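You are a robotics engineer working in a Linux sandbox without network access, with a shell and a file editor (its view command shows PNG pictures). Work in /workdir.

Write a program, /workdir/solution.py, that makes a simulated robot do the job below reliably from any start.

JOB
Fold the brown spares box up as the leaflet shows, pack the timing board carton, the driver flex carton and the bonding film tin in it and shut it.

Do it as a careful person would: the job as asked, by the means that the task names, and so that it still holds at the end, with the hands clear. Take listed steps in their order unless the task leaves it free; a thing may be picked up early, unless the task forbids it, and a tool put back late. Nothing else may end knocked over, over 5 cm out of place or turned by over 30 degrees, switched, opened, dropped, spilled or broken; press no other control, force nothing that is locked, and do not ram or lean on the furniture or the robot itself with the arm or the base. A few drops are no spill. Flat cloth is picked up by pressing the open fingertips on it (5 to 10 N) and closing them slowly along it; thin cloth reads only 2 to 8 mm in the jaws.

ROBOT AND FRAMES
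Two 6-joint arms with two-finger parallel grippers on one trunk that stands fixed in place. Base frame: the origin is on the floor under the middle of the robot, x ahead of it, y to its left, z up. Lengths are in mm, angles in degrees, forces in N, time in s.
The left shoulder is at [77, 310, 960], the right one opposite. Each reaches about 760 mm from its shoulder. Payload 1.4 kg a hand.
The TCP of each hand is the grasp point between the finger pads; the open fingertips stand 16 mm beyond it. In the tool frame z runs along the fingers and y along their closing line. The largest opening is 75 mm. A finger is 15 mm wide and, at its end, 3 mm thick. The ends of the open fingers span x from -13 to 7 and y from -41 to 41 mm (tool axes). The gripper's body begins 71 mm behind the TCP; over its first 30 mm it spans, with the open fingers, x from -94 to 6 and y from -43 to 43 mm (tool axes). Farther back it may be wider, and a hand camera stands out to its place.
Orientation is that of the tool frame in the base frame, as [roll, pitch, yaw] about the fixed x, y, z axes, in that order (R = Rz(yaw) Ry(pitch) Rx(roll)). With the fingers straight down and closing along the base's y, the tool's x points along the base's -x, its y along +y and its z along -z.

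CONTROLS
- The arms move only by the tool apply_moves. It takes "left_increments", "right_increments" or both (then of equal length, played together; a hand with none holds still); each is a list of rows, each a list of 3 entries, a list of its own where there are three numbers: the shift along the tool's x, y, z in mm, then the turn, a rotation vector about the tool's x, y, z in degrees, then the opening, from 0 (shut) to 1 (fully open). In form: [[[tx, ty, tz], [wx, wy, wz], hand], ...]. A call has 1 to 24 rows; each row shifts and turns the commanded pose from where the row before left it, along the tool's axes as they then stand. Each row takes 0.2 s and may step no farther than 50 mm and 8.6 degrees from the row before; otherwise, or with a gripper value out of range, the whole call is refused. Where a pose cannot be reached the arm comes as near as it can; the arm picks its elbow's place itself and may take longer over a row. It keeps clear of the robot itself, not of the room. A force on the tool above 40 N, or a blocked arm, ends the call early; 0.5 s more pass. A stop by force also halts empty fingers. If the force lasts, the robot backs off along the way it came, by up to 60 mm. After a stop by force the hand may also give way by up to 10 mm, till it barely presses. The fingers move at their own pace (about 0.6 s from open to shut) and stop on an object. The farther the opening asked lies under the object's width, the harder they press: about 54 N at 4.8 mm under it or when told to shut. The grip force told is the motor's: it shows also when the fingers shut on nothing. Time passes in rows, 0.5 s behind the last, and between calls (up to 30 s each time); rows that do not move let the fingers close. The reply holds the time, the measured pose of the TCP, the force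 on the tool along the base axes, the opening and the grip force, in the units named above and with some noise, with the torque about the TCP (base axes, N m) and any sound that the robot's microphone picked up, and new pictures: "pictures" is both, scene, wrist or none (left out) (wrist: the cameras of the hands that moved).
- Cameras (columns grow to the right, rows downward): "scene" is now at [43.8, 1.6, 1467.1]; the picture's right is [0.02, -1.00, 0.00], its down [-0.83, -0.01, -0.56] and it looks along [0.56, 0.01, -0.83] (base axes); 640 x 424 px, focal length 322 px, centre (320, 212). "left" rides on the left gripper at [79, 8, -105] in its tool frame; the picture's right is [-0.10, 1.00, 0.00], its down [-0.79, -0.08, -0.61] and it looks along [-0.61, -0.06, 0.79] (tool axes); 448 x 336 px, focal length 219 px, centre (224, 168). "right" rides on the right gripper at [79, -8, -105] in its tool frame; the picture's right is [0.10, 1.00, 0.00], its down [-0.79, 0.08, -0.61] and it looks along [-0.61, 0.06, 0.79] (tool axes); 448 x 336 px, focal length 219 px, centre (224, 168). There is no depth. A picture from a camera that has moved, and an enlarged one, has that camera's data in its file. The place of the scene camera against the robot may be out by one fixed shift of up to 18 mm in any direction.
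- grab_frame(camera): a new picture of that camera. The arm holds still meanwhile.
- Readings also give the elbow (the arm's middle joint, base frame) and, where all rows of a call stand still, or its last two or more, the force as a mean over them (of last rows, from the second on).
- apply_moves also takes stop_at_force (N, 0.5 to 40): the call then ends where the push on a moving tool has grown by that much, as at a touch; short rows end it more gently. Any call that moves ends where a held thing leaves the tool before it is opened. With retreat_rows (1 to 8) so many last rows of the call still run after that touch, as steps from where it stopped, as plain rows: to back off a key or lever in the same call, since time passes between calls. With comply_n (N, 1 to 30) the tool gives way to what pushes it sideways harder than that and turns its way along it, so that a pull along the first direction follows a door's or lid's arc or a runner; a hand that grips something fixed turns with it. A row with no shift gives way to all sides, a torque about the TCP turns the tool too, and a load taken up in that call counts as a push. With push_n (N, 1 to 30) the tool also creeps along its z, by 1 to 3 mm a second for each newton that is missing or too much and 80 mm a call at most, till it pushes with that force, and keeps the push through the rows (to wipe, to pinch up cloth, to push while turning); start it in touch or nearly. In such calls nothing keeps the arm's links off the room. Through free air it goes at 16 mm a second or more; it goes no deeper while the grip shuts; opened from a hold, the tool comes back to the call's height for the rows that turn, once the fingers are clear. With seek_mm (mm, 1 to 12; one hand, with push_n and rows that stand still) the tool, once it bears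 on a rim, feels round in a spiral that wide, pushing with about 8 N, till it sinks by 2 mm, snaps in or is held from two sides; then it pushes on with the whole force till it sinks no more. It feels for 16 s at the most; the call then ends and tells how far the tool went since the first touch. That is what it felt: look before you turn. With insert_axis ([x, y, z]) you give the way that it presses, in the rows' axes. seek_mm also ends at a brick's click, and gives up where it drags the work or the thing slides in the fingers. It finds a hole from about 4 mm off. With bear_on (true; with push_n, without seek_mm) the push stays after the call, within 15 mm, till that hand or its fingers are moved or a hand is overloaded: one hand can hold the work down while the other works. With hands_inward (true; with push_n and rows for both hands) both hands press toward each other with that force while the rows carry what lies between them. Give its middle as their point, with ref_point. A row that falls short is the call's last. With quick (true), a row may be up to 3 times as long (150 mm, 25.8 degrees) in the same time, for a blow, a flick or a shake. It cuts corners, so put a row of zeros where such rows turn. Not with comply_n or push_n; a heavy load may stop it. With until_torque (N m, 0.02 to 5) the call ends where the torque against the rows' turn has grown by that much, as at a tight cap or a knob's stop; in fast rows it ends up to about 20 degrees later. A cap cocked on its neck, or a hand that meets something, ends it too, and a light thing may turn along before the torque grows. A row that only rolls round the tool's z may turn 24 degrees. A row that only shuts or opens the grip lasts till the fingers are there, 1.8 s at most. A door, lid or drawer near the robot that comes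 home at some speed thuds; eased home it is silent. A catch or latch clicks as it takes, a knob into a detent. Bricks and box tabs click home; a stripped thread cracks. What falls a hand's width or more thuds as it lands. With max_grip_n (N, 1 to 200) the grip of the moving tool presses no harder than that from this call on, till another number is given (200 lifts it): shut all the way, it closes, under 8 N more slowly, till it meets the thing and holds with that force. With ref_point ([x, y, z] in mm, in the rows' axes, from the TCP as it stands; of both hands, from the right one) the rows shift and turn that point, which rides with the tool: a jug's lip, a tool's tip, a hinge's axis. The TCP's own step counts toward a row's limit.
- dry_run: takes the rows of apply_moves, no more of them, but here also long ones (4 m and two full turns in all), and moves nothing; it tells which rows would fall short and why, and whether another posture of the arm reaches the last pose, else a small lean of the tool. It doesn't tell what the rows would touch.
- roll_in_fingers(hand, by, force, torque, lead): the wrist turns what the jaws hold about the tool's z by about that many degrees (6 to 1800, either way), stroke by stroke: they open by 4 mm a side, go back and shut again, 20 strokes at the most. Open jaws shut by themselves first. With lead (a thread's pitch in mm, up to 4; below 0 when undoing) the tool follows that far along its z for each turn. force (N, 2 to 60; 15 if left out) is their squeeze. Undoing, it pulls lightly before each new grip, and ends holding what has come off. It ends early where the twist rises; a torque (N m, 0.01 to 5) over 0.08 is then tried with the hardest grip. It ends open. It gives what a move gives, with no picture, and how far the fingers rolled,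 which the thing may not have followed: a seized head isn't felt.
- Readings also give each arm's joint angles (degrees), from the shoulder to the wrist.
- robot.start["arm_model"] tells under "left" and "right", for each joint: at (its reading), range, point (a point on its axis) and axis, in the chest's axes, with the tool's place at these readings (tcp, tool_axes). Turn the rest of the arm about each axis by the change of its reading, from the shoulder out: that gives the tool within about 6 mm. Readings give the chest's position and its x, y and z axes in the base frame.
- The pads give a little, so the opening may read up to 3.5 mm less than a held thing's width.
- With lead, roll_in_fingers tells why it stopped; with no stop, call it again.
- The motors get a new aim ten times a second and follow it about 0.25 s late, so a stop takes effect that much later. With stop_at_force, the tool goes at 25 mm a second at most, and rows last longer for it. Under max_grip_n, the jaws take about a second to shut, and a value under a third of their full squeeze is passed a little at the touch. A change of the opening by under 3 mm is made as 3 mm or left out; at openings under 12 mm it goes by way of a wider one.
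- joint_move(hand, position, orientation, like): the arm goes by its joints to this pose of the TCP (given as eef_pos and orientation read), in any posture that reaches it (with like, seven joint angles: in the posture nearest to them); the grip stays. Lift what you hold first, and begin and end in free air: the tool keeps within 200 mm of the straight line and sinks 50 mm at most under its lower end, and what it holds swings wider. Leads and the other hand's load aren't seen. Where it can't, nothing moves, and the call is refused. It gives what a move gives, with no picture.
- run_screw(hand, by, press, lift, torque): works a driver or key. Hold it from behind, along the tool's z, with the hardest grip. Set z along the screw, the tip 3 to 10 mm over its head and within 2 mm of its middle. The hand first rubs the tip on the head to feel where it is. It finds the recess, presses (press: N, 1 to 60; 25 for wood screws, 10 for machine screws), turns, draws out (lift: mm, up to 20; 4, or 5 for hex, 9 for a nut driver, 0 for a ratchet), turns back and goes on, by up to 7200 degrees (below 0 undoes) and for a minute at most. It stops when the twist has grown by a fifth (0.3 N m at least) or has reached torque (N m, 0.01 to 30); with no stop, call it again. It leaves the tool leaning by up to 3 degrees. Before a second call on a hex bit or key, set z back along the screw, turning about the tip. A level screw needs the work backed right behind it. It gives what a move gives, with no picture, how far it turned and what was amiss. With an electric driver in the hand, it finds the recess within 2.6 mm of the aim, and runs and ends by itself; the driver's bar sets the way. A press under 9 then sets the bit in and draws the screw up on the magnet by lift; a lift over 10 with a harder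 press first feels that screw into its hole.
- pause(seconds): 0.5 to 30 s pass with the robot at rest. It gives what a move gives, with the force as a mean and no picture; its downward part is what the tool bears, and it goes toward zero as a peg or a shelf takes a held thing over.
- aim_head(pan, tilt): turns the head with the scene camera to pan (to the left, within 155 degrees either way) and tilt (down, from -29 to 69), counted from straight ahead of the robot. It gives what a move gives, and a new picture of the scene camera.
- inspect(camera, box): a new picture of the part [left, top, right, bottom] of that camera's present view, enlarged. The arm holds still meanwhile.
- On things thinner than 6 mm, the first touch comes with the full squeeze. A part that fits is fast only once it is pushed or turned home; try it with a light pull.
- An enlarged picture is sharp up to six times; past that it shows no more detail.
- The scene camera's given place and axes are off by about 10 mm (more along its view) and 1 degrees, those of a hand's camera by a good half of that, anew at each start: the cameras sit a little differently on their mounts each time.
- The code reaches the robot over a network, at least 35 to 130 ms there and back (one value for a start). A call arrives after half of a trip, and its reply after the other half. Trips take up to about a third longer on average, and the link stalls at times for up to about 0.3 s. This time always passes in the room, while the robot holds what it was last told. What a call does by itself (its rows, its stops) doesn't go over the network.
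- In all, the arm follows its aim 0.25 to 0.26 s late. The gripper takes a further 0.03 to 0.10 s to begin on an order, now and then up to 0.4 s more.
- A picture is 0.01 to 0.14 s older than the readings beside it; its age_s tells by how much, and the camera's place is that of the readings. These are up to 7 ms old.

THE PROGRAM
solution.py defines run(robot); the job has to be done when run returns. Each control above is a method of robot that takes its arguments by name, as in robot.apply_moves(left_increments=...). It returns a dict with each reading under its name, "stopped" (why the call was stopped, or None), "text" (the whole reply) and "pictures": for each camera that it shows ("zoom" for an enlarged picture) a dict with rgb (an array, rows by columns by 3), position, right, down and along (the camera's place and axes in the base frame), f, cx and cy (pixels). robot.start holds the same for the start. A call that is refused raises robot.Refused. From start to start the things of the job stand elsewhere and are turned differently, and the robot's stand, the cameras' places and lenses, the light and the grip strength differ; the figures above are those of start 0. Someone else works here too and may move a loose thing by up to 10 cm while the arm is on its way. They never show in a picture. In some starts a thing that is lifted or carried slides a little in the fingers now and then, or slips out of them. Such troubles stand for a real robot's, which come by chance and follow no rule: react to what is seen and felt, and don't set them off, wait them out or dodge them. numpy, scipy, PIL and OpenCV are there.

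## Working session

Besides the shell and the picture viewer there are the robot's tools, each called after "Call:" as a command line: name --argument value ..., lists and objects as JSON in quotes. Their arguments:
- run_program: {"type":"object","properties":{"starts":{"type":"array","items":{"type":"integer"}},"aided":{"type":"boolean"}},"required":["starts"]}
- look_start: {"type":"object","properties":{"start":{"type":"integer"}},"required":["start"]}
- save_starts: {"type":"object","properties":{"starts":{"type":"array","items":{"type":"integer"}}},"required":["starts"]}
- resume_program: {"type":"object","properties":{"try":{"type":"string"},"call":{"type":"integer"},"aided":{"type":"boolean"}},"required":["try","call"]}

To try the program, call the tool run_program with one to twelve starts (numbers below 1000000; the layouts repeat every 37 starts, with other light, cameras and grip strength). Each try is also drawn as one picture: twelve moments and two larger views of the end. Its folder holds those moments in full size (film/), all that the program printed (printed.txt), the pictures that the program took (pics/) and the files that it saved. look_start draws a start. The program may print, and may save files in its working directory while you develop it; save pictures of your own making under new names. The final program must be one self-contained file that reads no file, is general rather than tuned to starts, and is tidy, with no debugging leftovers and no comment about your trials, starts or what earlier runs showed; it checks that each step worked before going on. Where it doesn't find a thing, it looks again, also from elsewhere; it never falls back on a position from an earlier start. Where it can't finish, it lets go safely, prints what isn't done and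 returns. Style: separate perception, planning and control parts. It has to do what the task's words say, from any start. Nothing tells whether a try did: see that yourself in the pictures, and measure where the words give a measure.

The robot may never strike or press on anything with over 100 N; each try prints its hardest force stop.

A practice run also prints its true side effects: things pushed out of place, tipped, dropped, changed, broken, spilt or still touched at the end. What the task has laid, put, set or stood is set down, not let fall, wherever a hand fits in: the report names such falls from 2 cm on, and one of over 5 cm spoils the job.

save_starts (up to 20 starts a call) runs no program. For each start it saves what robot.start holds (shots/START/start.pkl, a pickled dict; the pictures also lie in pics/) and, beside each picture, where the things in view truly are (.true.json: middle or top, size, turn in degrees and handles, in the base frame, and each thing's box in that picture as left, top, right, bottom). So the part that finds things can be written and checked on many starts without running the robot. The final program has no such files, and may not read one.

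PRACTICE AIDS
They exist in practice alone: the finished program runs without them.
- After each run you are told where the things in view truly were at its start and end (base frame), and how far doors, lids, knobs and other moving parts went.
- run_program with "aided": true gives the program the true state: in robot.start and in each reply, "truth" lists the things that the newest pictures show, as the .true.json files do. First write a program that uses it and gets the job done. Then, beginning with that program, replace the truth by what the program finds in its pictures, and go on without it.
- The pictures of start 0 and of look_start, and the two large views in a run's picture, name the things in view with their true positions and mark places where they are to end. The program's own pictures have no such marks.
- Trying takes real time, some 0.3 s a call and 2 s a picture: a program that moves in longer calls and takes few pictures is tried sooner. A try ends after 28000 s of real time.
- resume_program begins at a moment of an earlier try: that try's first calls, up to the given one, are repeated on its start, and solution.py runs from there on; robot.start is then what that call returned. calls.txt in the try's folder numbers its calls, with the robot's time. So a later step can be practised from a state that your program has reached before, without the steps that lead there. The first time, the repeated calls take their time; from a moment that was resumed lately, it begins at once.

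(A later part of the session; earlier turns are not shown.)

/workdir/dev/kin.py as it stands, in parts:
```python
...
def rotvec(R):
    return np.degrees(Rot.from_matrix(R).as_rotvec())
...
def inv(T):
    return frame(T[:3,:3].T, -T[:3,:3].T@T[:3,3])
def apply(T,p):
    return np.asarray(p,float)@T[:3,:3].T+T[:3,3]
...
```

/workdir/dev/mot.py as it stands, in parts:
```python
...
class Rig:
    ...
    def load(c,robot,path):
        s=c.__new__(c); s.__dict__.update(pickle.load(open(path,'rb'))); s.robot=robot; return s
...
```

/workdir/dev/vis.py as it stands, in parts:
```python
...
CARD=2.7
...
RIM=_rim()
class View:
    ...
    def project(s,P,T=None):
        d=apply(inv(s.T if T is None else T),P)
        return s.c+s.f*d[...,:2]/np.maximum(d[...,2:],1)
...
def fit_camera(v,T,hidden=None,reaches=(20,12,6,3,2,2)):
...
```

Call:
run_program --starts '[12,14]' --aided true

```text
start 12: the program ran to its end; ended at 93 s after 31 calls; force stops 0; side effects: none; picture: runs/015_start12/film.png
truly, at the start (base frame, mm): brown spares box middle [407.0, 56.0, 741.0], turned -94.0 degrees; timing board carton middle [461.0, 271.0, 749.0], turned -92.0 degrees; brown spares box inside top [408.0, 56.0, 743.0], turned -94.0 degrees; driver flex carton middle [341.0, -255.0, 749.0], turned -70.0 degrees; bonding film tin middle [511.0, -257.0, 749.0], turned -98.0 degrees; brown spares box front wall middle [315.0, 63.0, 741.0], turned to -0.0 degrees (shut 90.0, open 0.0); brown spares box wall top middle [289.0, 65.0, 741.0], turned to -0.0 degrees (shut 90.0, open 0.0); brown spares box inner wall middle [264.0, 66.0, 741.0], turned to 0.0 degrees (shut 90.0, open 0.0); brown spares box left front ear middle [321.0, 172.0, 741.0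], turned to -0.0 degrees (shut 90.0, open 0.0); brown spares box left side middle [415.0, 165.0, 741.0], turned to 0.0 degrees (shut 90.0, open 0.0); brown spares box right front ear middle [304.0, -46.0, 741.0], turned to -0.0 degrees (shut 90.0, open 0.0); brown spares box right side middle [398.0, -53.0, 741.0], turned to 0.0 degrees (shut 90.0, open 0.0); brown spares box back wall middle [498.0, 49.0, 741.0], turned to -0.0 degrees (shut 90.0, open 0.0); brown spares box left back ear middle [506.0, 158.0, 741.0], turned to 0.0 degrees (shut 90.0, open 0.0); brown spares box right back ear middle [489.0, -60.0, 741.0], turned to 0.0 degrees (shut 90.0, open 0.0); brown spares box lid middle [584.0, 43.0, 741.0], turned to 0.0 degrees (shut 90.0, open 0.0)
truly, at the end (base frame, mm): brown spares box middle [407.0, 56.0, 741.0], turned -94.0 degrees; timing board carton middle [461.0, 271.0, 749.0], turned -92.0 degrees; brown spares box inside top [408.0, 56.0, 743.0], turned -94.0 degrees; driver flex carton middle [341.0, -255.0, 749.0], turned -70.0 degrees; bonding film tin middle [511.0, -257.0, 749.0], turned -98.0 degrees; brown spares box right side middle [398.0, -53.0, 741.0], turned to 0.0 degrees (shut 90.0, open 0.0); brown spares box front wall middle [315.0, 63.0, 741.0], turned to -0.0 degrees (shut 90.0, open 0.0); brown spares box right front ear middle [304.0, -46.0, 741.0], turned to -0.0 degrees (shut 90.0, open 0.0); brown spares box wall top middle [289.0, 65.0, 741.0], turned to -0.0 degrees (shut 90.0, open 0.0); brown spares box back wall middle [498.0, 49.0, 741.0], turned to -0.0 degrees (shut 90.0, open 0.0); brown spares box right back ear middle [489.0, -60.0, 741.0], turned to 0.0 degrees (shut 90.0, open 0.0); brown spares box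 inner wall middle [264.0, 66.0, 741.0], turned to 0.0 degrees (shut 90.0, open 0.0); brown spares box left side middle [415.0, 165.0, 741.0], turned to 0.0 degrees (shut 90.0, open 0.0); brown spares box left front ear middle [321.0, 172.0, 741.0], turned to -0.0 degrees (shut 90.0, open 0.0); brown spares box left back ear middle [506.0, 158.0, 741.0], turned to 0.0 degrees (shut 90.0, open 0.0); brown spares box lid middle [584.0, 43.0, 741.0], turned to 0.0 degrees (shut 90.0, open 0.0)
truly, parts that move: brown spares box front wall turns from 90 (shut) to 0 (open) degrees: -0 at the start, -0 to -0 on the way, -0 at the end; brown spares box wall top turns from 90 (shut) to 0 (open) degrees: -0 at the start, -0 to -0 on the way, -0 at the end; brown spares box inner wall turns from 90 (shut) to 0 (open) degrees: 0 at the start, 0 to 0 on the way, 0 at the end; brown spares box left front ear turns from 90 (shut) to 0 (open) degrees: -0 at the start, -0 to -0 on the way, -0 at the end; brown spares box left side turns from 90 (shut) to 0 (open) degrees: 0 at the start, 0 to 0 on the way, 0 at the end; brown spares box right front ear turns from 90 (shut) to 0 (open) degrees: -0 at the start, -0 to -0 on the way, -0 at the end; brown spares box right side turns from 90 (shut) to 0 (open) degrees: 0 at the start, 0 to 0 on the way, 0 at the end; brown spares box back wall turns from 90 (shut) to 0 (open) degrees: -0 at the start, -0 to -0 on the way, -0 at the end

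start 14: the program crashed; ended at 39 s after 14 calls; force stops 0; side effects: none; picture: runs/015_start14/film.png
truly, at the start (base frame, mm): brown spares box middle [464.0, 73.0, 741.0], turned -88.0 degrees; timing board carton middle [464.0, 425.0, 749.0], turned -92.0 degrees; brown spares box inside top [466.0, 73.0, 743.0], turned -88.0 degrees; driver flex carton middle [352.0, -114.0, 749.0], turned -96.0 degrees; bonding film tin middle [493.0, -120.0, 749.0], turned -85.0 degrees; brown spares box left front ear middle [366.0, 178.0, 741.0], turned to -0.0 degrees (shut 90.0, open 0.0); brown spares box left side middle [460.0, 182.0, 741.0], turned to 0.0 degrees (shut 90.0, open 0.0); brown spares box wall top middle [347.0, 68.0, 741.0], turned to -0.0 degrees (shut 90.0, open 0.0); brown spares box inner wall middle [321.0, 67.0, 741.0], turned to 0.0 degrees (shut 90.0, open 0.0); brown spares box front wall middle [372.0, 69.0, 741.0], turned to -0.0 degrees (shut 90.0, open 0.0); brown spares box left back ear middle [551.0, 185.0, 741.0], turned to 0.0 degrees (shut 90.0, open 0.0); brown spares box right front ear middle [374.0, -40.0, 741.0], turned to -0.0 degrees (shut 90.0, open 0.0); brown spares box back wall middle [556.0, 76.0, 741.0], turned to -0.0 degrees (shut 90.0, open 0.0); brown spares box right side middle [468.0, -36.0, 741.0], turned to 0.0 degrees (shut 90.0, open 0.0); brown spares box left lid wing middle [641.0, 178.0, 741.0], turned to 0.0 degrees (shut 90.0, open 0.0); brown spares box right back ear middle [559.0, -33.0, 741.0], turned to 0.0 degrees (shut 90.0, open 0.0)
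truly, at the end (base frame, mm): brown spares box middle [464.0, 73.0, 741.0], turned -88.0 degrees; timing board carton middle [464.0, 425.0, 749.0], turned -92.0 degrees; brown spares box inside top [466.0, 73.0, 743.0], turned -88.0 degrees; driver flex carton middle [352.0, -114.0, 749.0], turned -96.0 degrees; bonding film tin middle [493.0, -120.0, 749.0], turned -85.0 degrees; brown spares box front wall middle [372.0, 69.0, 741.0], turned to -0.0 degrees (shut 90.0, open 0.0); brown spares box wall top middle [347.0, 68.0, 741.0], turned to -0.0 degrees (shut 90.0, open 0.0); brown spares box right front ear middle [374.0, -40.0, 741.0], turned to -0.0 degrees (shut 90.0, open 0.0); brown spares box right side middle [468.0, -36.0, 741.0], turned to 0.0 degrees (shut 90.0, open 0.0); brown spares box inner wall middle [321.0, 67.0, 741.0], turned to 0.0 degrees (shut 90.0, open 0.0); brown spares box back wall middle [556.0, 76.0, 741.0], turned to -0.0 degrees (shut 90.0, open 0.0); brown spares box left side middle [460.0, 182.0, 741.0], turned to 0.0 degrees (shut 90.0, open 0.0); brown spares box right back ear middle [559.0, -33.0, 741.0], turned to 0.0 degrees (shut 90.0, open 0.0); brown spares box left back ear middle [551.0, 185.0, 741.0], turned to 0.0 degrees (shut 90.0, open 0.0); brown spares box lid middle [642.0, 79.0, 741.0], turned to 0.0 degrees (shut 90.0, open 0.0); brown spares box right lid wing middle [649.0, -19.0, 741.0], turned to 0.0 degrees (shut 90.0, open 0.0)
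truly, parts that move: brown spares box left front ear turns from 90 (shut) to 0 (open) degrees: -0 at the start, -0 to -0 on the way, -0 at the end; brown spares box left side turns from 90 (shut) to 0 (open) degrees: 0 at the start, 0 to 0 on the way, 0 at the end; brown spares box wall top turns from 90 (shut) to 0 (open) degrees: -0 at the start, -0 to -0 on the way, -0 at the end; brown spares box inner wall turns from 90 (shut) to 0 (open) degrees: 0 at the start, 0 to 0 on the way, 0 at the end; brown spares box front wall turns from 90 (shut) to 0 (open) degrees: -0 at the start, -0 to -0 on the way, -0 at the end; brown spares box left back ear turns from 90 (shut) to 0 (open) degrees: 0 at the start, 0 to 0 on the way, 0 at the end; brown spares box right front ear turns from 90 (shut) to 0 (open) degrees: -0 at the start, -0 to -0 on the way, -0 at the end; brown spares box back wall turns from 90 (shut) to 0 (open) degrees: -0 at the start, -0 to -0 on the way, -0 at the end
Traceback (most recent call last):
  File "/workdir/dev/e8.py", line 19, in run
    r=g.play(pictures='wrist',**{h:qs+[q]*2}); k+=1
  File "/workdir/dev/mot.py", line 57, in play
    r=s.call('apply_moves',**rows)
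  File "/workdir/dev/mot.py", line 51, in call
    return s.note(getattr(s.robot,name)(**k))
                  ~~~~~~~~~~~~~~~~~~~~~^^^^^
Refused: row 1 steps farther than a row can; nothing moved
```

```bash
cd /workdir && cat > dev/t4.py <<'EOF'
import pickle,sys
from vis import *
np.set_printoptions(precision=1,suppress=True,linewidth=200)
s,B,D=pickle.load(open(sys.argv[1]+'/d.pkl','rb'))
def grip_mask(v):
    g=v.rgb.max(2); m=ndimage.binary_opening(g<70,iterations=3)
    return ndimage.binary_dilation(m,iterations=4).astype('f')
ims=[];out=[];RR=[]
for h,q,d,pic in D:
    v=View(pic); T0=inv(B)@v.T
    T,ok,R,H=fit_camera(v,T0,grip_mask(v),reaches=(30,20,12,8,5,3,2,2))
    E=inv(T0)@T
    if R is None: print('fail');continue
    good=np.abs(R)<1
    tip=''
    if d is not None:
        M=inv(d['T'])@v.T; Tt=B@T@inv(M); tip=(apply(Tt,[0,0,16])-apply(d['T'],[0,0,16]),rotvec(Tt[:3,:3]@d['T'][:3,:3].T))
        out.append((h,q,d,B@T,M,H,good.sum()))
    print(h,q,good.sum(),ok.sum(),round(np.sqrt(np.nanmean(R[good]**2)),2),*tip)
    im=cv2.resize(v.rgb[...,::-1],None,fx=1.5,fy=1.5)
    for u,gd in zip(v.project(np.array([[*r[1],CARD] for r in RIM]),T),good):
        if abs(u).max()<2000: cv2.circle(im,tuple(int(x) for x in (u+.5)*1.5),1,(0,255,0) if gd else (0,0,255),-1)
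    if h!='scene': ims.append(im)
    RR.append(R)
pickle.dump((s,B,out),open(sys.argv[1]+'/fit.pkl','wb'))
cv2.imwrite('../tmp/a.png',np.vstack([np.hstack(ims[i:i+2]) for i in (0,16)]))
EOF
cd dev; python3 t4.py ../runs/015_start12
```

```text
scene None 331 356 0.38
left [ 42.5  20.8 122.5  10.6 100.2  50.7] 155 161 0.17 [8.3 7.9 3.3] [-1.5 -1.3  2.4]
left [37.8 43.9 71.6 70.6 91.2 72.9] 216 224 0.33 [ 5.   8.1 -2.8] [-0.  -2.4  2.4]
left [22.6 41.1 84.6 49.3 84.4 52. ] 185 185 0.3 [ 5.5 10.7 -2.3] [ 0.  -1.6  2.6]
left [20.4 38.3 93.8 39.2 75.7 52.9] 179 179 0.3 [ 5.1 10.5 -3.4] [ 0.1 -1.2  2.5]
left [10.6 53.3 64.7 71.8 55.2 31.2] 176 179 0.33 [  5.8   9.3 -10.7] [ 0.6 -1.1  2.2]
left [ 46.6  12.1 127.6  15.4 108.7 -21.7] 208 211 0.32 [ 8.4 -5.8  6.3] [-2.3 -1.2  2.2]
left [25.7 54.6 57.1 70.2 78.3 30.4] 82 82 0.15 [ 8.5  7.4 -5.1] [ 0.  -1.8  2.5]
left [16.7 43.2 80.1 57.4 68.6  4. ] 196 199 0.33 [11.1  4.6 -5.1] [ 0.1 -1.2  2.5]
left [ 47.1  15.6 119.5  27.6 108.8  64.1] 237 244 0.27 [6.2 8.  3.1] [-1.5 -1.6  2.5]
left [20.3 59.5 50.5 77.  62.1 -5.2] 176 183 0.33 [11.9  1.4 -6.9] [ 0.6 -1.4  2.5]
left [ 29.4  27.3 101.6  38.8  80.4   8.8] 218 221 0.32 [12.6  3.6 -0.1] [-0.6 -1.2  2.7]
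left [ 39.4  45.2  77.3  54.9  89.7 -26.8] 134 137 0.37 [10.7 -6.  -1.9] [-1.2 -1.6  2.9]
left [ 35.3  18.5 125.1  15.  102.2  76.2] 185 192 0.27 [2.  9.5 2.1] [-1.2 -1.6  2.2]
left [ 54.2  47.2  74.   63.6 125.1  35.8] 188 190 0.3 [10.3  0.1  2.3] [-2.2 -2.6  2.3]
right [34.6 49.9 70.  50.1 80.2 67.5] 178 179 0.29 [ 6.5 -6.6 -6.2] [-3.5  0.6 -0.9]
right [36.5 50.8 61.8 62.8 76.6 66.2] 216 220 0.33 [ 7.1 -7.8 -6.8] [-3.3  0.3 -0.8]
right [43.  39.  83.1 47.9 88.  14.6] 201 208 0.26 [ 4.2 -8.3 -6.3] [-2.5  0.4 -0.8]
right [38.1 42.9 74.7 51.  84.3 38.4] 161 163 0.19 [ 3.8 -5.6 -5.5] [-3.   0.4 -0.6]
right [ 48.1  69.9  33.1  81.9 100.5  30. ] 123 127 0.21 [ 6.3 -7.8 -3.2] [-2.6 -0.5 -0.3]
right [24.9 68.2 40.  74.1 57.8 42.6] 142 146 0.33 [ 2.9 -1.8 -5.8] [-3.3  1.1 -0.3]
right [ 53.2  47.   76.9  41.4 116.9   1.4] 183 184 0.27 [ 4.6 -8.6 -5.5] [-2.5  0.  -0.4]
right [ 59.3  49.   66.2  67.9 113.6  43.6] 199 210 0.32 [10.1 -8.5 -3.4] [-2.4 -1.3 -0.1]
right [ 25.5  21.6 116.5  22.9  59.5   5.9] 185 186 0.21 [ 2.4 -2.2 -6.8] [-2.5  1.7 -0.8]
right [33.9 36.1 93.4 27.6 71.5 -2. ] 193 197 0.25 [ 2.1 -6.3 -6.9] [-2.5  1.3 -1.1]
right [ 58.   52.1  66.8  57.1 111.3  22.9] 214 224 0.3 [ 7.4 -8.7 -3.8] [-2.5 -0.8 -0.2]
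right [ 52.3  41.3  79.6  41.7 103.   -0.2] 203 204 0.27 [ 2.4 -8.  -6.7] [-2.7  0.1 -0.5]
right [ 44.5  20.6 124.7   2.7  91.4  89.2] 211 220 0.31 [  8.6  -7.1 -10.1] [-3.2  0.4 -1.2]
right [32.4 53.  68.  52.8 57.  17. ] 167 168 0.25 [ 2.1 -3.7 -5. ] [-3.1  1.1 -0.6]
```

View /workdir/tmp/a.png

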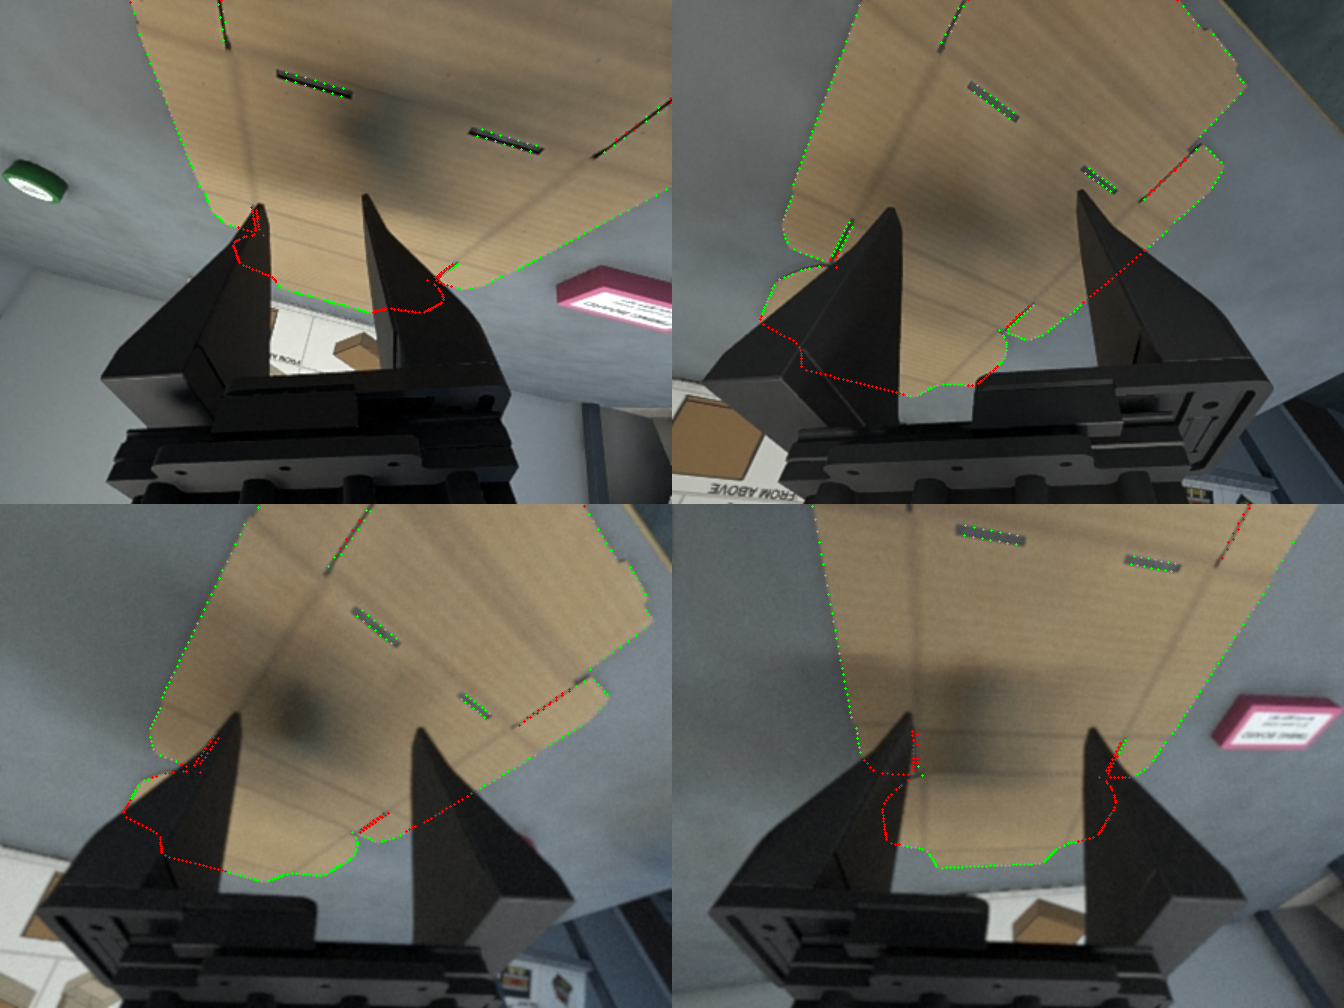

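```bash
cd /workdir; ls; ls dev; wc -l dev/*.py
```

```text
dev
mont.py
pics
runs
shots
solution.py
start0
tmp
use.sh
e1.py
e2.py
e3.py
e4.py
e5.py
e6.py
e7.py
e8.py
kin.py
mot.py
t1.py
t2.py
t3.py
t4.py
vis.py
   43 dev/e1.py
   21 dev/e2.py
   17 dev/e3.py
   17 dev/e4.py
   22 dev/e5.py
   19 dev/e6.py
   24 dev/e7.py
   21 dev/e8.py
   62 dev/kin.py
  103 dev/mot.py
   12 dev/t1.py
   21 dev/t2.py
    9 dev/t3.py
   26 dev/t4.py
   87 dev/vis.py
  504 total
```

```bash
cd /workdir; cat dev/kin.py dev/mot.py
```

```text
import numpy as np
from scipy.spatial.transform import Rotation as Rot

def rot(axis, deg):
    a=np.asarray(axis,float)
    return Rot.from_rotvec(a/np.linalg.norm(a)*np.radians(deg)).as_matrix()
def rotvec(R):
    return np.degrees(Rot.from_matrix(R).as_rotvec())
def frame(R=np.eye(3), p=(0,0,0)):
    T=np.eye(4); T[:3,:3]=R; T[:3,3]=p
    return T
def inv(T):
    return frame(T[:3,:3].T, -T[:3,:3].T@T[:3,3])
def apply(T,p):
    return np.asarray(p,float)@T[:3,:3].T+T[:3,3]
def read_pose(r,h):
    return frame(Rot.from_euler('xyz',r[h+'_orientation'],degrees=True).as_matrix(), r[h+'_eef_pos'])
JJ=[0,1,3,4,5,6]
def read_q(r,h):
    return np.array(r[h+'_joint angles'])[JJ]
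def _rod(a,t):
    c,s=np.cos(t),np.sin(t); x,y,z=a; k=1-c
    return np.array([[c+x*x*k,x*y*k-z*s,x*z*k+y*s],[y*x*k+z*s,c+y*y*k,y*z*k-x*s],[z*x*k-y*s,z*y*k+x*s,c+z*z*k]])
class Chain:
    def __init__(s,start,h):
        m=start['arm_model'][h]
        o=np.array([0,0,round(start['chest position'][2])],float)
        s.q0=np.array(m['at'])[JJ]; s.lim=np.array(m['range'])[JJ]
        s.pt=np.array(m['point'])[JJ]+o
        a=np.array(m['axis'])[JJ]; s.ax=a/np.linalg.norm(a,axis=1)[:,None]
        s.T0=frame(Rot.from_matrix(np.array(m['tool_axes']).T).as_matrix(), np.array(m['tcp'])+o)
    def links(s,q):
        R=np.eye(3);p=np.zeros(3);P=[];A=[]
        for a,c,d in zip(s.ax,s.pt,np.radians(q-s.q0)):
            P.append(R@c+p);A.append(R@a)
            Rj=_rod(a,d); p=p+R@(c-Rj@c); R=R@Rj
        return frame(R,p)@s.T0,np.array(P),np.array(A)
    def fk(s,q): return s.links(q)[0]
    def jac(s,q):
        T,P,A=s.links(q)
        return T,np.vstack([np.cross(A,T[:3,3]-P).T*np.pi/180,A.T])
    def ik(s,T,q,clip=True):
        q=np.array(q,float); W=np.array([1,1,1,3,3,3.])
        for i in range(60):
            Tq,J=s.jac(q)
            e=np.r_[T[:3,3]-Tq[:3,3],rotvec(T[:3,:3]@Tq[:3,:3].T)]*W
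            if np.abs(e).max()<0.01: break
            J=J*W[:,None]
            dq=np.linalg.solve(J.T@J+0.01*np.eye(6),J.T@e)
            q=q+dq*min(1,20/np.abs(dq).max())
            if clip: q=np.clip(q,s.lim[:,0],s.lim[:,1])
        return q,np.abs(e).max()
def tool(z,x):
    z=np.array(z,float);z/=np.linalg.norm(z);x=np.array(x,float);x-=z*(x@z);x/=np.linalg.norm(x)
    return np.c_[x,np.cross(z,x),z]
def between(A,B,t):
    return frame(A[:3,:3]@Rot.from_rotvec(np.radians(rotvec(A[:3,:3].T@B[:3,:3]))*t).as_matrix(),A[:3,3]*(1-t)+B[:3,3]*t)
def step(A,B,g):
    D=inv(A)@B
    return [D[:3,3].tolist(),rotvec(D[:3,:3]).tolist(),float(g)]
def euler(T):
    return Rot.from_matrix(T[:3,:3]).as_euler('xyz',degrees=True).tolist()
import numpy as np, pickle, os
from kin import *
np.set_printoptions(precision=1,suppress=True,linewidth=200)
LAG=np.array([0.3,0.95,0.6,0.6,0.6,0.42])
KP=np.radians([80,80,80,10,10,10.])*1000
SIDES=('left','right')
class Arm:
    def __init__(s,start,h):
        s.h=h; s.chain=Chain(start,h); s.q=read_q(start,h); s.goal=s.q.copy(); s.cmd=s.q.copy()
        s.lead=np.zeros(6); s.grip=start[h+'_grip_width']; s.lag=LAG.copy(); s.push=np.zeros(3); s.want=np.zeros(3); s.pt=np.array([0.5,0,16.])
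    @property
    def T(s): return s.chain.fk(s.q)
    @property
    def aim(s): return s.chain.fk(s.goal)
    def line(s,poses,v=20,w=5):
        A=s.aim;q=s.goal;out=[]
        for B in poses:
            n=int(max(1,np.ceil(np.linalg.norm(B[:3,3]-A[:3,3])/v),np.ceil(np.linalg.norm(rotvec(A[:3,:3].T@B[:3,:3]))/w)))
            for k in range(1,n+1):
                q,e=s.chain.ik(between(A,B,k/n),q)
                if e>1: raise RuntimeError(f'{s.h} unreachable {B[:3,3]} {q} {e}')
                out.append(q)
            A=B
        return out
    def swing(s,q1,v=30,w=6.5):
        n=1
        while True:
            qs=[s.goal+(q1-s.goal)*k/n for k in range(n+1)];Ts=[s.chain.fk(q) for q in qs]
            if all(np.linalg.norm(a[:3,3]-b[:3,3])<v and np.linalg.norm(rotvec(a[:3,:3].T@b[:3,:3]))<w for a,b in zip(Ts,Ts[1:])): return qs[1:]
            n+=max(1,n//4)
    def row(s,q,comp=True):
        if len(q)==9: q,s.want=q[:6],q[6:]
        d=s.want-s.push; s.push=s.push+d*min(1,2.0/max(np.linalg.norm(d),1e-9))
        if comp: s.lead=np.clip(s.lead+(q-s.goal)*6,-s.lag,s.lag)
        T,P,A=s.chain.links(q); ff=np.cross(A,apply(T,s.pt)-P)@s.push/KP
        c=np.clip(q+s.lead+ff,s.chain.lim[:,0]+.1,s.chain.lim[:,1]-.1)
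        r=step(s.chain.fk(s.cmd),s.chain.fk(c),s.grip/75); s.cmd=c; s.goal=np.array(q)
        return r
class Rig:
    def __init__(s,robot):
        s.robot=robot; s.r=robot.start; s.n=0
        s.arm={h:Arm(robot.start,h) for h in SIDES}; s.truth={}; s.note(robot.start)
    def note(s,r):
        for t in r.get('truth',None) or []: s.truth[t['name'].replace('brown spares box ','')]=t
        if 'left_joint angles' in r:
            s.r=r
            for h in SIDES: s.arm[h].q=read_q(r,h)
        return r
    def call(s,name,**k):
        s.n+=1
        return s.note(getattr(s.robot,name)(**k))
    def play(s,pictures=None,comp=True,**paths):
        n=max(len(p) for p in paths.values())
        for i in range(0,n,24):
            rows={h+'_increments':[s.arm[h].row(p[min(k,len(p)-1)],comp) for k in range(i,min(n,i+24))] for h,p in paths.items()}
            if pictures and i+24>=n: rows['pictures']=pictures
            r=s.call('apply_moves',**rows)
            extra=[f'{k}: {v}' for k,v in r.items() if k not in ('text','stopped','truth','pictures','clock') and not k.startswith(('left_','right_','chest','head','left joints','right joints'))]
            extra=[e for e in extra if not e.startswith('stops so far')]
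            if r['stopped'] or extra: print('  !!',s.n,r['stopped'],[e for e in extra if not e.startswith('stopped')])
            if r['stopped'] and 'measured one' in r['stopped']:
                for h in paths:
                    a=s.arm[h]; a.cmd=a.q.copy(); a.goal=a.q.copy(); a.lead*=0; a.push=np.zeros(3); a.want=np.zeros(3)
                return r
        return r
    def move(s,h,poses,v=20,w=5,pictures=None,comp=True):
        if isinstance(poses,np.ndarray): poses=[poses]
        return s.play(pictures,comp,**{h:s.arm[h].line(poses,v,w)})
    def grip(s,h,w,pictures=None):
        s.arm[h].grip=w; return s.play(pictures,**{h:[s.arm[h].goal]})
    def settle(s,*hs,tol=0.8,n=4):
        for i in range(n):
            todo={}
            for h in hs:
                a=s.arm[h]; D=inv(a.aim)@a.T
                if np.linalg.norm(D[:3,3])<tol: continue
                e=a.goal-a.q; now=a.cmd-a.q
                same=(np.sign(e)==np.sign(now))&(np.abs(now)>0.5*a.lag)
                a.lead=np.where(np.abs(e)<0.07,a.lead,np.where(same,now,np.sign(e)*a.lag))
                todo[h]=[a.goal]
            if not todo: break
            s.play(**todo)
    def press(s,**F):
        n=1
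        for h,f in F.items():
            a=s.arm[h]; a.want=np.array(f,float); n=max(n,int(np.ceil(np.linalg.norm(a.want-a.push)/2)))
        return s.play(**{h:[s.arm[h].goal]*n for h in F})
    def err(s,h):
        a=s.arm[h]; return a.T[:3,3]-a.aim[:3,3]
    def force(s,h): return np.array(s.r[h+'_contact_force'])
    def box(s):
        t=s.truth['brown spares box']; return frame(rot([0,0,1],t['yaw']),[t['centre'][0],t['centre'][1],740.])
    def angles(s):
        return {k:t['now'] for k,t in s.truth.items() if 'now' in t and abs(t['now'])>0.5}
    def save(s,name):
        d={k:v for k,v in s.__dict__.items() if k!='robot'}
        pickle.dump(d,open(f'{name}.pkl','wb')); print('saved',name,'at call',s.n)
    @classmethod
    def load(c,robot,path):
        s=c.__new__(c); s.__dict__.update(pickle.load(open(path,'rb'))); s.robot=robot; return s
def at(R,p,pt=(0.5,0,16)):
    """tool pose with orientation R whose point pt lies at p"""
    return frame(R,np.array(p,float)-R@np.array(pt,float))
```

```bash
cd /workdir; cat dev/vis.py dev/e8.py dev/t4.py
```

```text
import numpy as np, cv2
from scipy import ndimage
from kin import *
CARD=2.7
def _sym(half): return half+[(-x,y) for x,y in half[::-1]]
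def _mir(p): return [(-x,y) for x,y in p[::-1]]
_side=[(86.5,-65.8),(131.7,-65.8),(131.7,65.8),(86.5,65.8)]
_fear=[(89.9,-65.8),(89.9,-123.6),(119.8,-123.6),(129.7,-103.4),(129.7,-65.8)]
_bear=[(89.9,65.8),(129.7,65.8),(129.7,98.5),(120.1,117.8),(89.9,117.8)]
_wing=[(82,120.4),(89.3,121.8),(97.9,128.3),(107.8,140.5),(119.3,160.8),(119.3,220.8),(82,236)]
# name: parent, point on the crease, axis, outline (counter-clockwise)
PANELS={
 'base':(None,None,None,_sym([(86.5,-69),(86.5,69)])),
 'front':('base',(0,-69),(-1,0),_sym([(88,-114.2),(88,-74),(86.8,-69)])),
 'top':('front',(0,-114.2),(-1,0),_sym([(83.5,-120.9),(83.9,-114.2)])),
 'inner':('top',(0,-120.9),(-1,0),_sym([(29.9,-162.7),(31.8,-165.7),(63.3,-165.7),(65.1,-162.7),(81,-162.7),(83.5,-120.9)])),
 'back':('base',(0,69),(1,0),_sym([(86.5,69),(86.5,113.8)])),
 'lid':('back',(0,113.8),(1,0),_sym([(82.9,113.8),(82.9,241.8)])),
 'flap':('lid',(0,241.8),(1,0),_sym([(77.1,241.8),(65.7,278.8)])),
}
for _s,_f in ((1,list),(-1,_mir)):
    PANELS['side',_s]=('base',(86.5*_s,0),(0,-_s),_f(_side))
    PANELS['fear',_s]=(('side',_s),(0,-65.8),(-1,0),_f(_fear))
    PANELS['bear',_s]=(('side',_s),(0,65.8),(1,0),_f(_bear))
    PANELS['wing',_s]=('lid',(82*_s,0),(0,-_s),_f(_wing))
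SLOTS=[[(29.4,-64),(29.4,-59.8),(66.1,-59.8),(66.1,-64)]]; SLOTS.append(_mir(SLOTS[0]))
def panel_frames(ang):
    F={'base':np.eye(4)}
    for k,(par,pt,ax,_) in PANELS.items():
        if par is None: continue
        c=np.array([*pt,CARD/2]); R=rot([*ax,0],ang.get(k,0.))
        F[k]=F[par]@frame(R,c-R@c)
    return F
def _inside(p):
    return any(cv2.pointPolygonTest(np.float32(v[3]),(float(p[0]),float(p[1])),True)>-0.01 for v in PANELS.values()) and not any(cv2.pointPolygonTest(np.float32(s),(float(p[0]),float(p[1])),False)>0 for s in SLOTS)
def _rim():
    out=[]
    for k,poly in [(k,v[3]) for k,v in PANELS.items()]+[('base',s) for s in SLOTS]:
        for i,(a,b) in enumerate(zip(np.array(poly,float),np.roll(poly,-1,0))):
            L=np.linalg.norm(b-a); t=(b-a)/L; n=np.array([t[1],-t[0]])
            if L<8: continue
            m=max(1,int(L/5))
            for u in 2.5+(L-5)*(np.arange(m)+.5)/m:
                p=a+t*u
                if not _inside(p+n*1.2): out.append((k,p,n,i,_inside(p+n*6)))
    return out
RIM=_rim()
class View:
    def __init__(s,pic):
        s.rgb=pic['rgb']; s.f=pic['f']; s.c=np.array([pic['cx'],pic['cy']])-0.5
        R=Rot.from_matrix(np.c_[pic['right'],pic['down'],pic['along']]).as_matrix()
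        s.T=frame(R,pic['position'])
        a=s.rgb.astype(np.float32); s.brown=cv2.GaussianBlur(a[...,0]-a[...,2],(0,0),0.7)
    def project(s,P,T=None):
        d=apply(inv(s.T if T is None else T),P)
        return s.c+s.f*d[...,:2]/np.maximum(d[...,2:],1)
    def sample(s,img,uv,fill=np.nan):
        return ndimage.map_coordinates(img,[uv[...,1],uv[...,0]],order=1,cval=fill)
def nudge(x):
    return frame(Rot.from_rotvec(np.radians(x[3:6])).as_matrix(),x[:3])
def edge_hits(v,T,P,N,reach):
    """P rim points, N outward normals, T camera pose, all in one frame"""
    u=v.project(P,T); t=v.project(P+np.cross([0,0,1],N),T)-u; o=v.project(P+N,T)-u
    n=np.c_[t[:,1],-t[:,0]]; n/=np.linalg.norm(n,axis=1)[:,None]+1e-9; n*=np.sign((n*o).sum(1))[:,None]
    d=np.arange(-reach-1,reach+1.01,.5)
    prof=v.sample(v.brown,u[:,None]+d[None,:,None]*n[:,None])
    gr=np.nan_to_num(prof[:,:-4]-prof[:,4:]); k=np.clip(gr.argmax(1),1,gr.shape[1]-2); i=np.arange(len(k))
    a,b,c=gr[i,k-1],gr[i,k],gr[i,k+1]
    off=d[k+2]+0.5*np.clip(0.5*(a-c)/np.minimum(a-2*b+c,-1e-6),-1,1)
    ok=np.isfinite(prof).all(1)&(b>8)&(b>=a)&(b>=c)
    return u+off[:,None]*n,n,ok
def fit_camera(v,T,hidden=None,reaches=(20,12,6,3,2,2)):
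    P=np.array([[*r[1],CARD] for r in RIM]);N=np.array([[*r[2],0] for r in RIM]);slit=np.array([r[4] for r in RIM])
    for reach in reaches:
        hit,n,ok=edge_hits(v,T,P,N,reach)
        if reach>3: ok&=~slit
        if hidden is not None: ok&=v.sample(hidden,hit,1)<.1
        if ok.sum()<20: return T,ok,None,None
        res=lambda x:((v.project(P[ok],T@nudge(x))-hit[ok])*n[ok]).sum(1)
        x=np.zeros(6)
        for it in range(8):
            r=res(x);J=np.array([(res(x+e*1e-3)-r)/1e-3 for e in np.eye(6)]).T
            sc=max(0.3,reach*0.5*0.7**it);w=1/(1+(r/sc)**2)**2
            H=J.T@(J*w[:,None]); x=x-np.linalg.solve(H+np.diag([1,1,1,9,9,9])*(1e-3 if reach<7 else .03),J.T@(w*r))
        T=T@nudge(x)
    R=np.full(len(P),np.nan);R[ok]=res(np.zeros(6))
    return T,ok,R,H
from mot import *
def run(robot):
    g=Rig(robot); B=g.box(); rng=np.random.default_rng(3); D=[]
    for h,sg in (('left',1),('right',-1)):
        g.play(**{k:g.arm[k].line([frame(tool([0,0,-1],[-1,0,0]),[260,440*s,960])]) for k,s in (('left',1),('right',-1))})
        if h=='left':
            D.append(('scene',None,None,g.call('grab_frame',camera='scene')['pictures']['scene']))
        a=g.arm[h]; k=0
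        while k<14:
            R=rot([0,0,1],rng.uniform(-90,50)*sg)@rot([1,0,0],rng.uniform(-35,35))@rot([0,1,0],rng.uniform(-25,30))@tool([0,0,-1],[-1,0,0])
            c=apply(B,[rng.uniform(-40,40),rng.uniform(-40,60),0]); 
            look=R@np.array([-0.4,0,.92])
            T=frame(R,c-look*rng.uniform(190,270)-R@[79,0,-105])
            q,e=a.chain.ik(T,a.goal)
            if e>.1 or apply(T,[[0,40,16],[0,-40,16],[-94,0,-71]])[:,2].min()<790 or T[1,3]*sg<-60 or (np.minimum(q-a.chain.lim[:,0],a.chain.lim[:,1]-q)<5).any(): continue
            qs=a.swing(q)
            if min(a.chain.fk(x)[2,3] for x in qs)<800: continue
            a.grip=75 if k%7 else (0 if k else 40)
            r=g.play(pictures='wrist',**{h:qs+[q]*2}); k+=1
            D.append((h,a.q.copy(),dict(T=read_pose(r,h),lead=a.lead.copy(),cmd=a.cmd.copy(),w=r[h+'_grip_width']),r['pictures'][h]))
    pickle.dump((robot.start,B,D),open('d.pkl','wb'))
import pickle,sys
from vis import *
np.set_printoptions(precision=1,suppress=True,linewidth=200)
s,B,D=pickle.load(open(sys.argv[1]+'/d.pkl','rb'))
def grip_mask(v):
    g=v.rgb.max(2); m=ndimage.binary_opening(g<70,iterations=3)
    return ndimage.binary_dilation(m,iterations=4).astype('f')
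ims=[];out=[];RR=[]
for h,q,d,pic in D:
    v=View(pic); T0=inv(B)@v.T
    T,ok,R,H=fit_camera(v,T0,grip_mask(v),reaches=(30,20,12,8,5,3,2,2))
    E=inv(T0)@T
    if R is None: print('fail');continue
    good=np.abs(R)<1
    tip=''
    if d is not None:
        M=inv(d['T'])@v.T; Tt=B@T@inv(M); tip=(apply(Tt,[0,0,16])-apply(d['T'],[0,0,16]),rotvec(Tt[:3,:3]@d['T'][:3,:3].T))
        out.append((h,q,d,B@T,M,H,good.sum()))
    print(h,q,good.sum(),ok.sum(),round(np.sqrt(np.nanmean(R[good]**2)),2),*tip)
    im=cv2.resize(v.rgb[...,::-1],None,fx=1.5,fy=1.5)
    for u,gd in zip(v.project(np.array([[*r[1],CARD] for r in RIM]),T),good):
        if abs(u).max()<2000: cv2.circle(im,tuple(int(x) for x in (u+.5)*1.5),1,(0,255,0) if gd else (0,0,255),-1)
    if h!='scene': ims.append(im)
    RR.append(R)
pickle.dump((s,B,out),open(sys.argv[1]+'/fit.pkl','wb'))
cv2.imwrite('../tmp/a.png',np.vstack([np.hstack(ims[i:i+2]) for i in (0,16)]))
```

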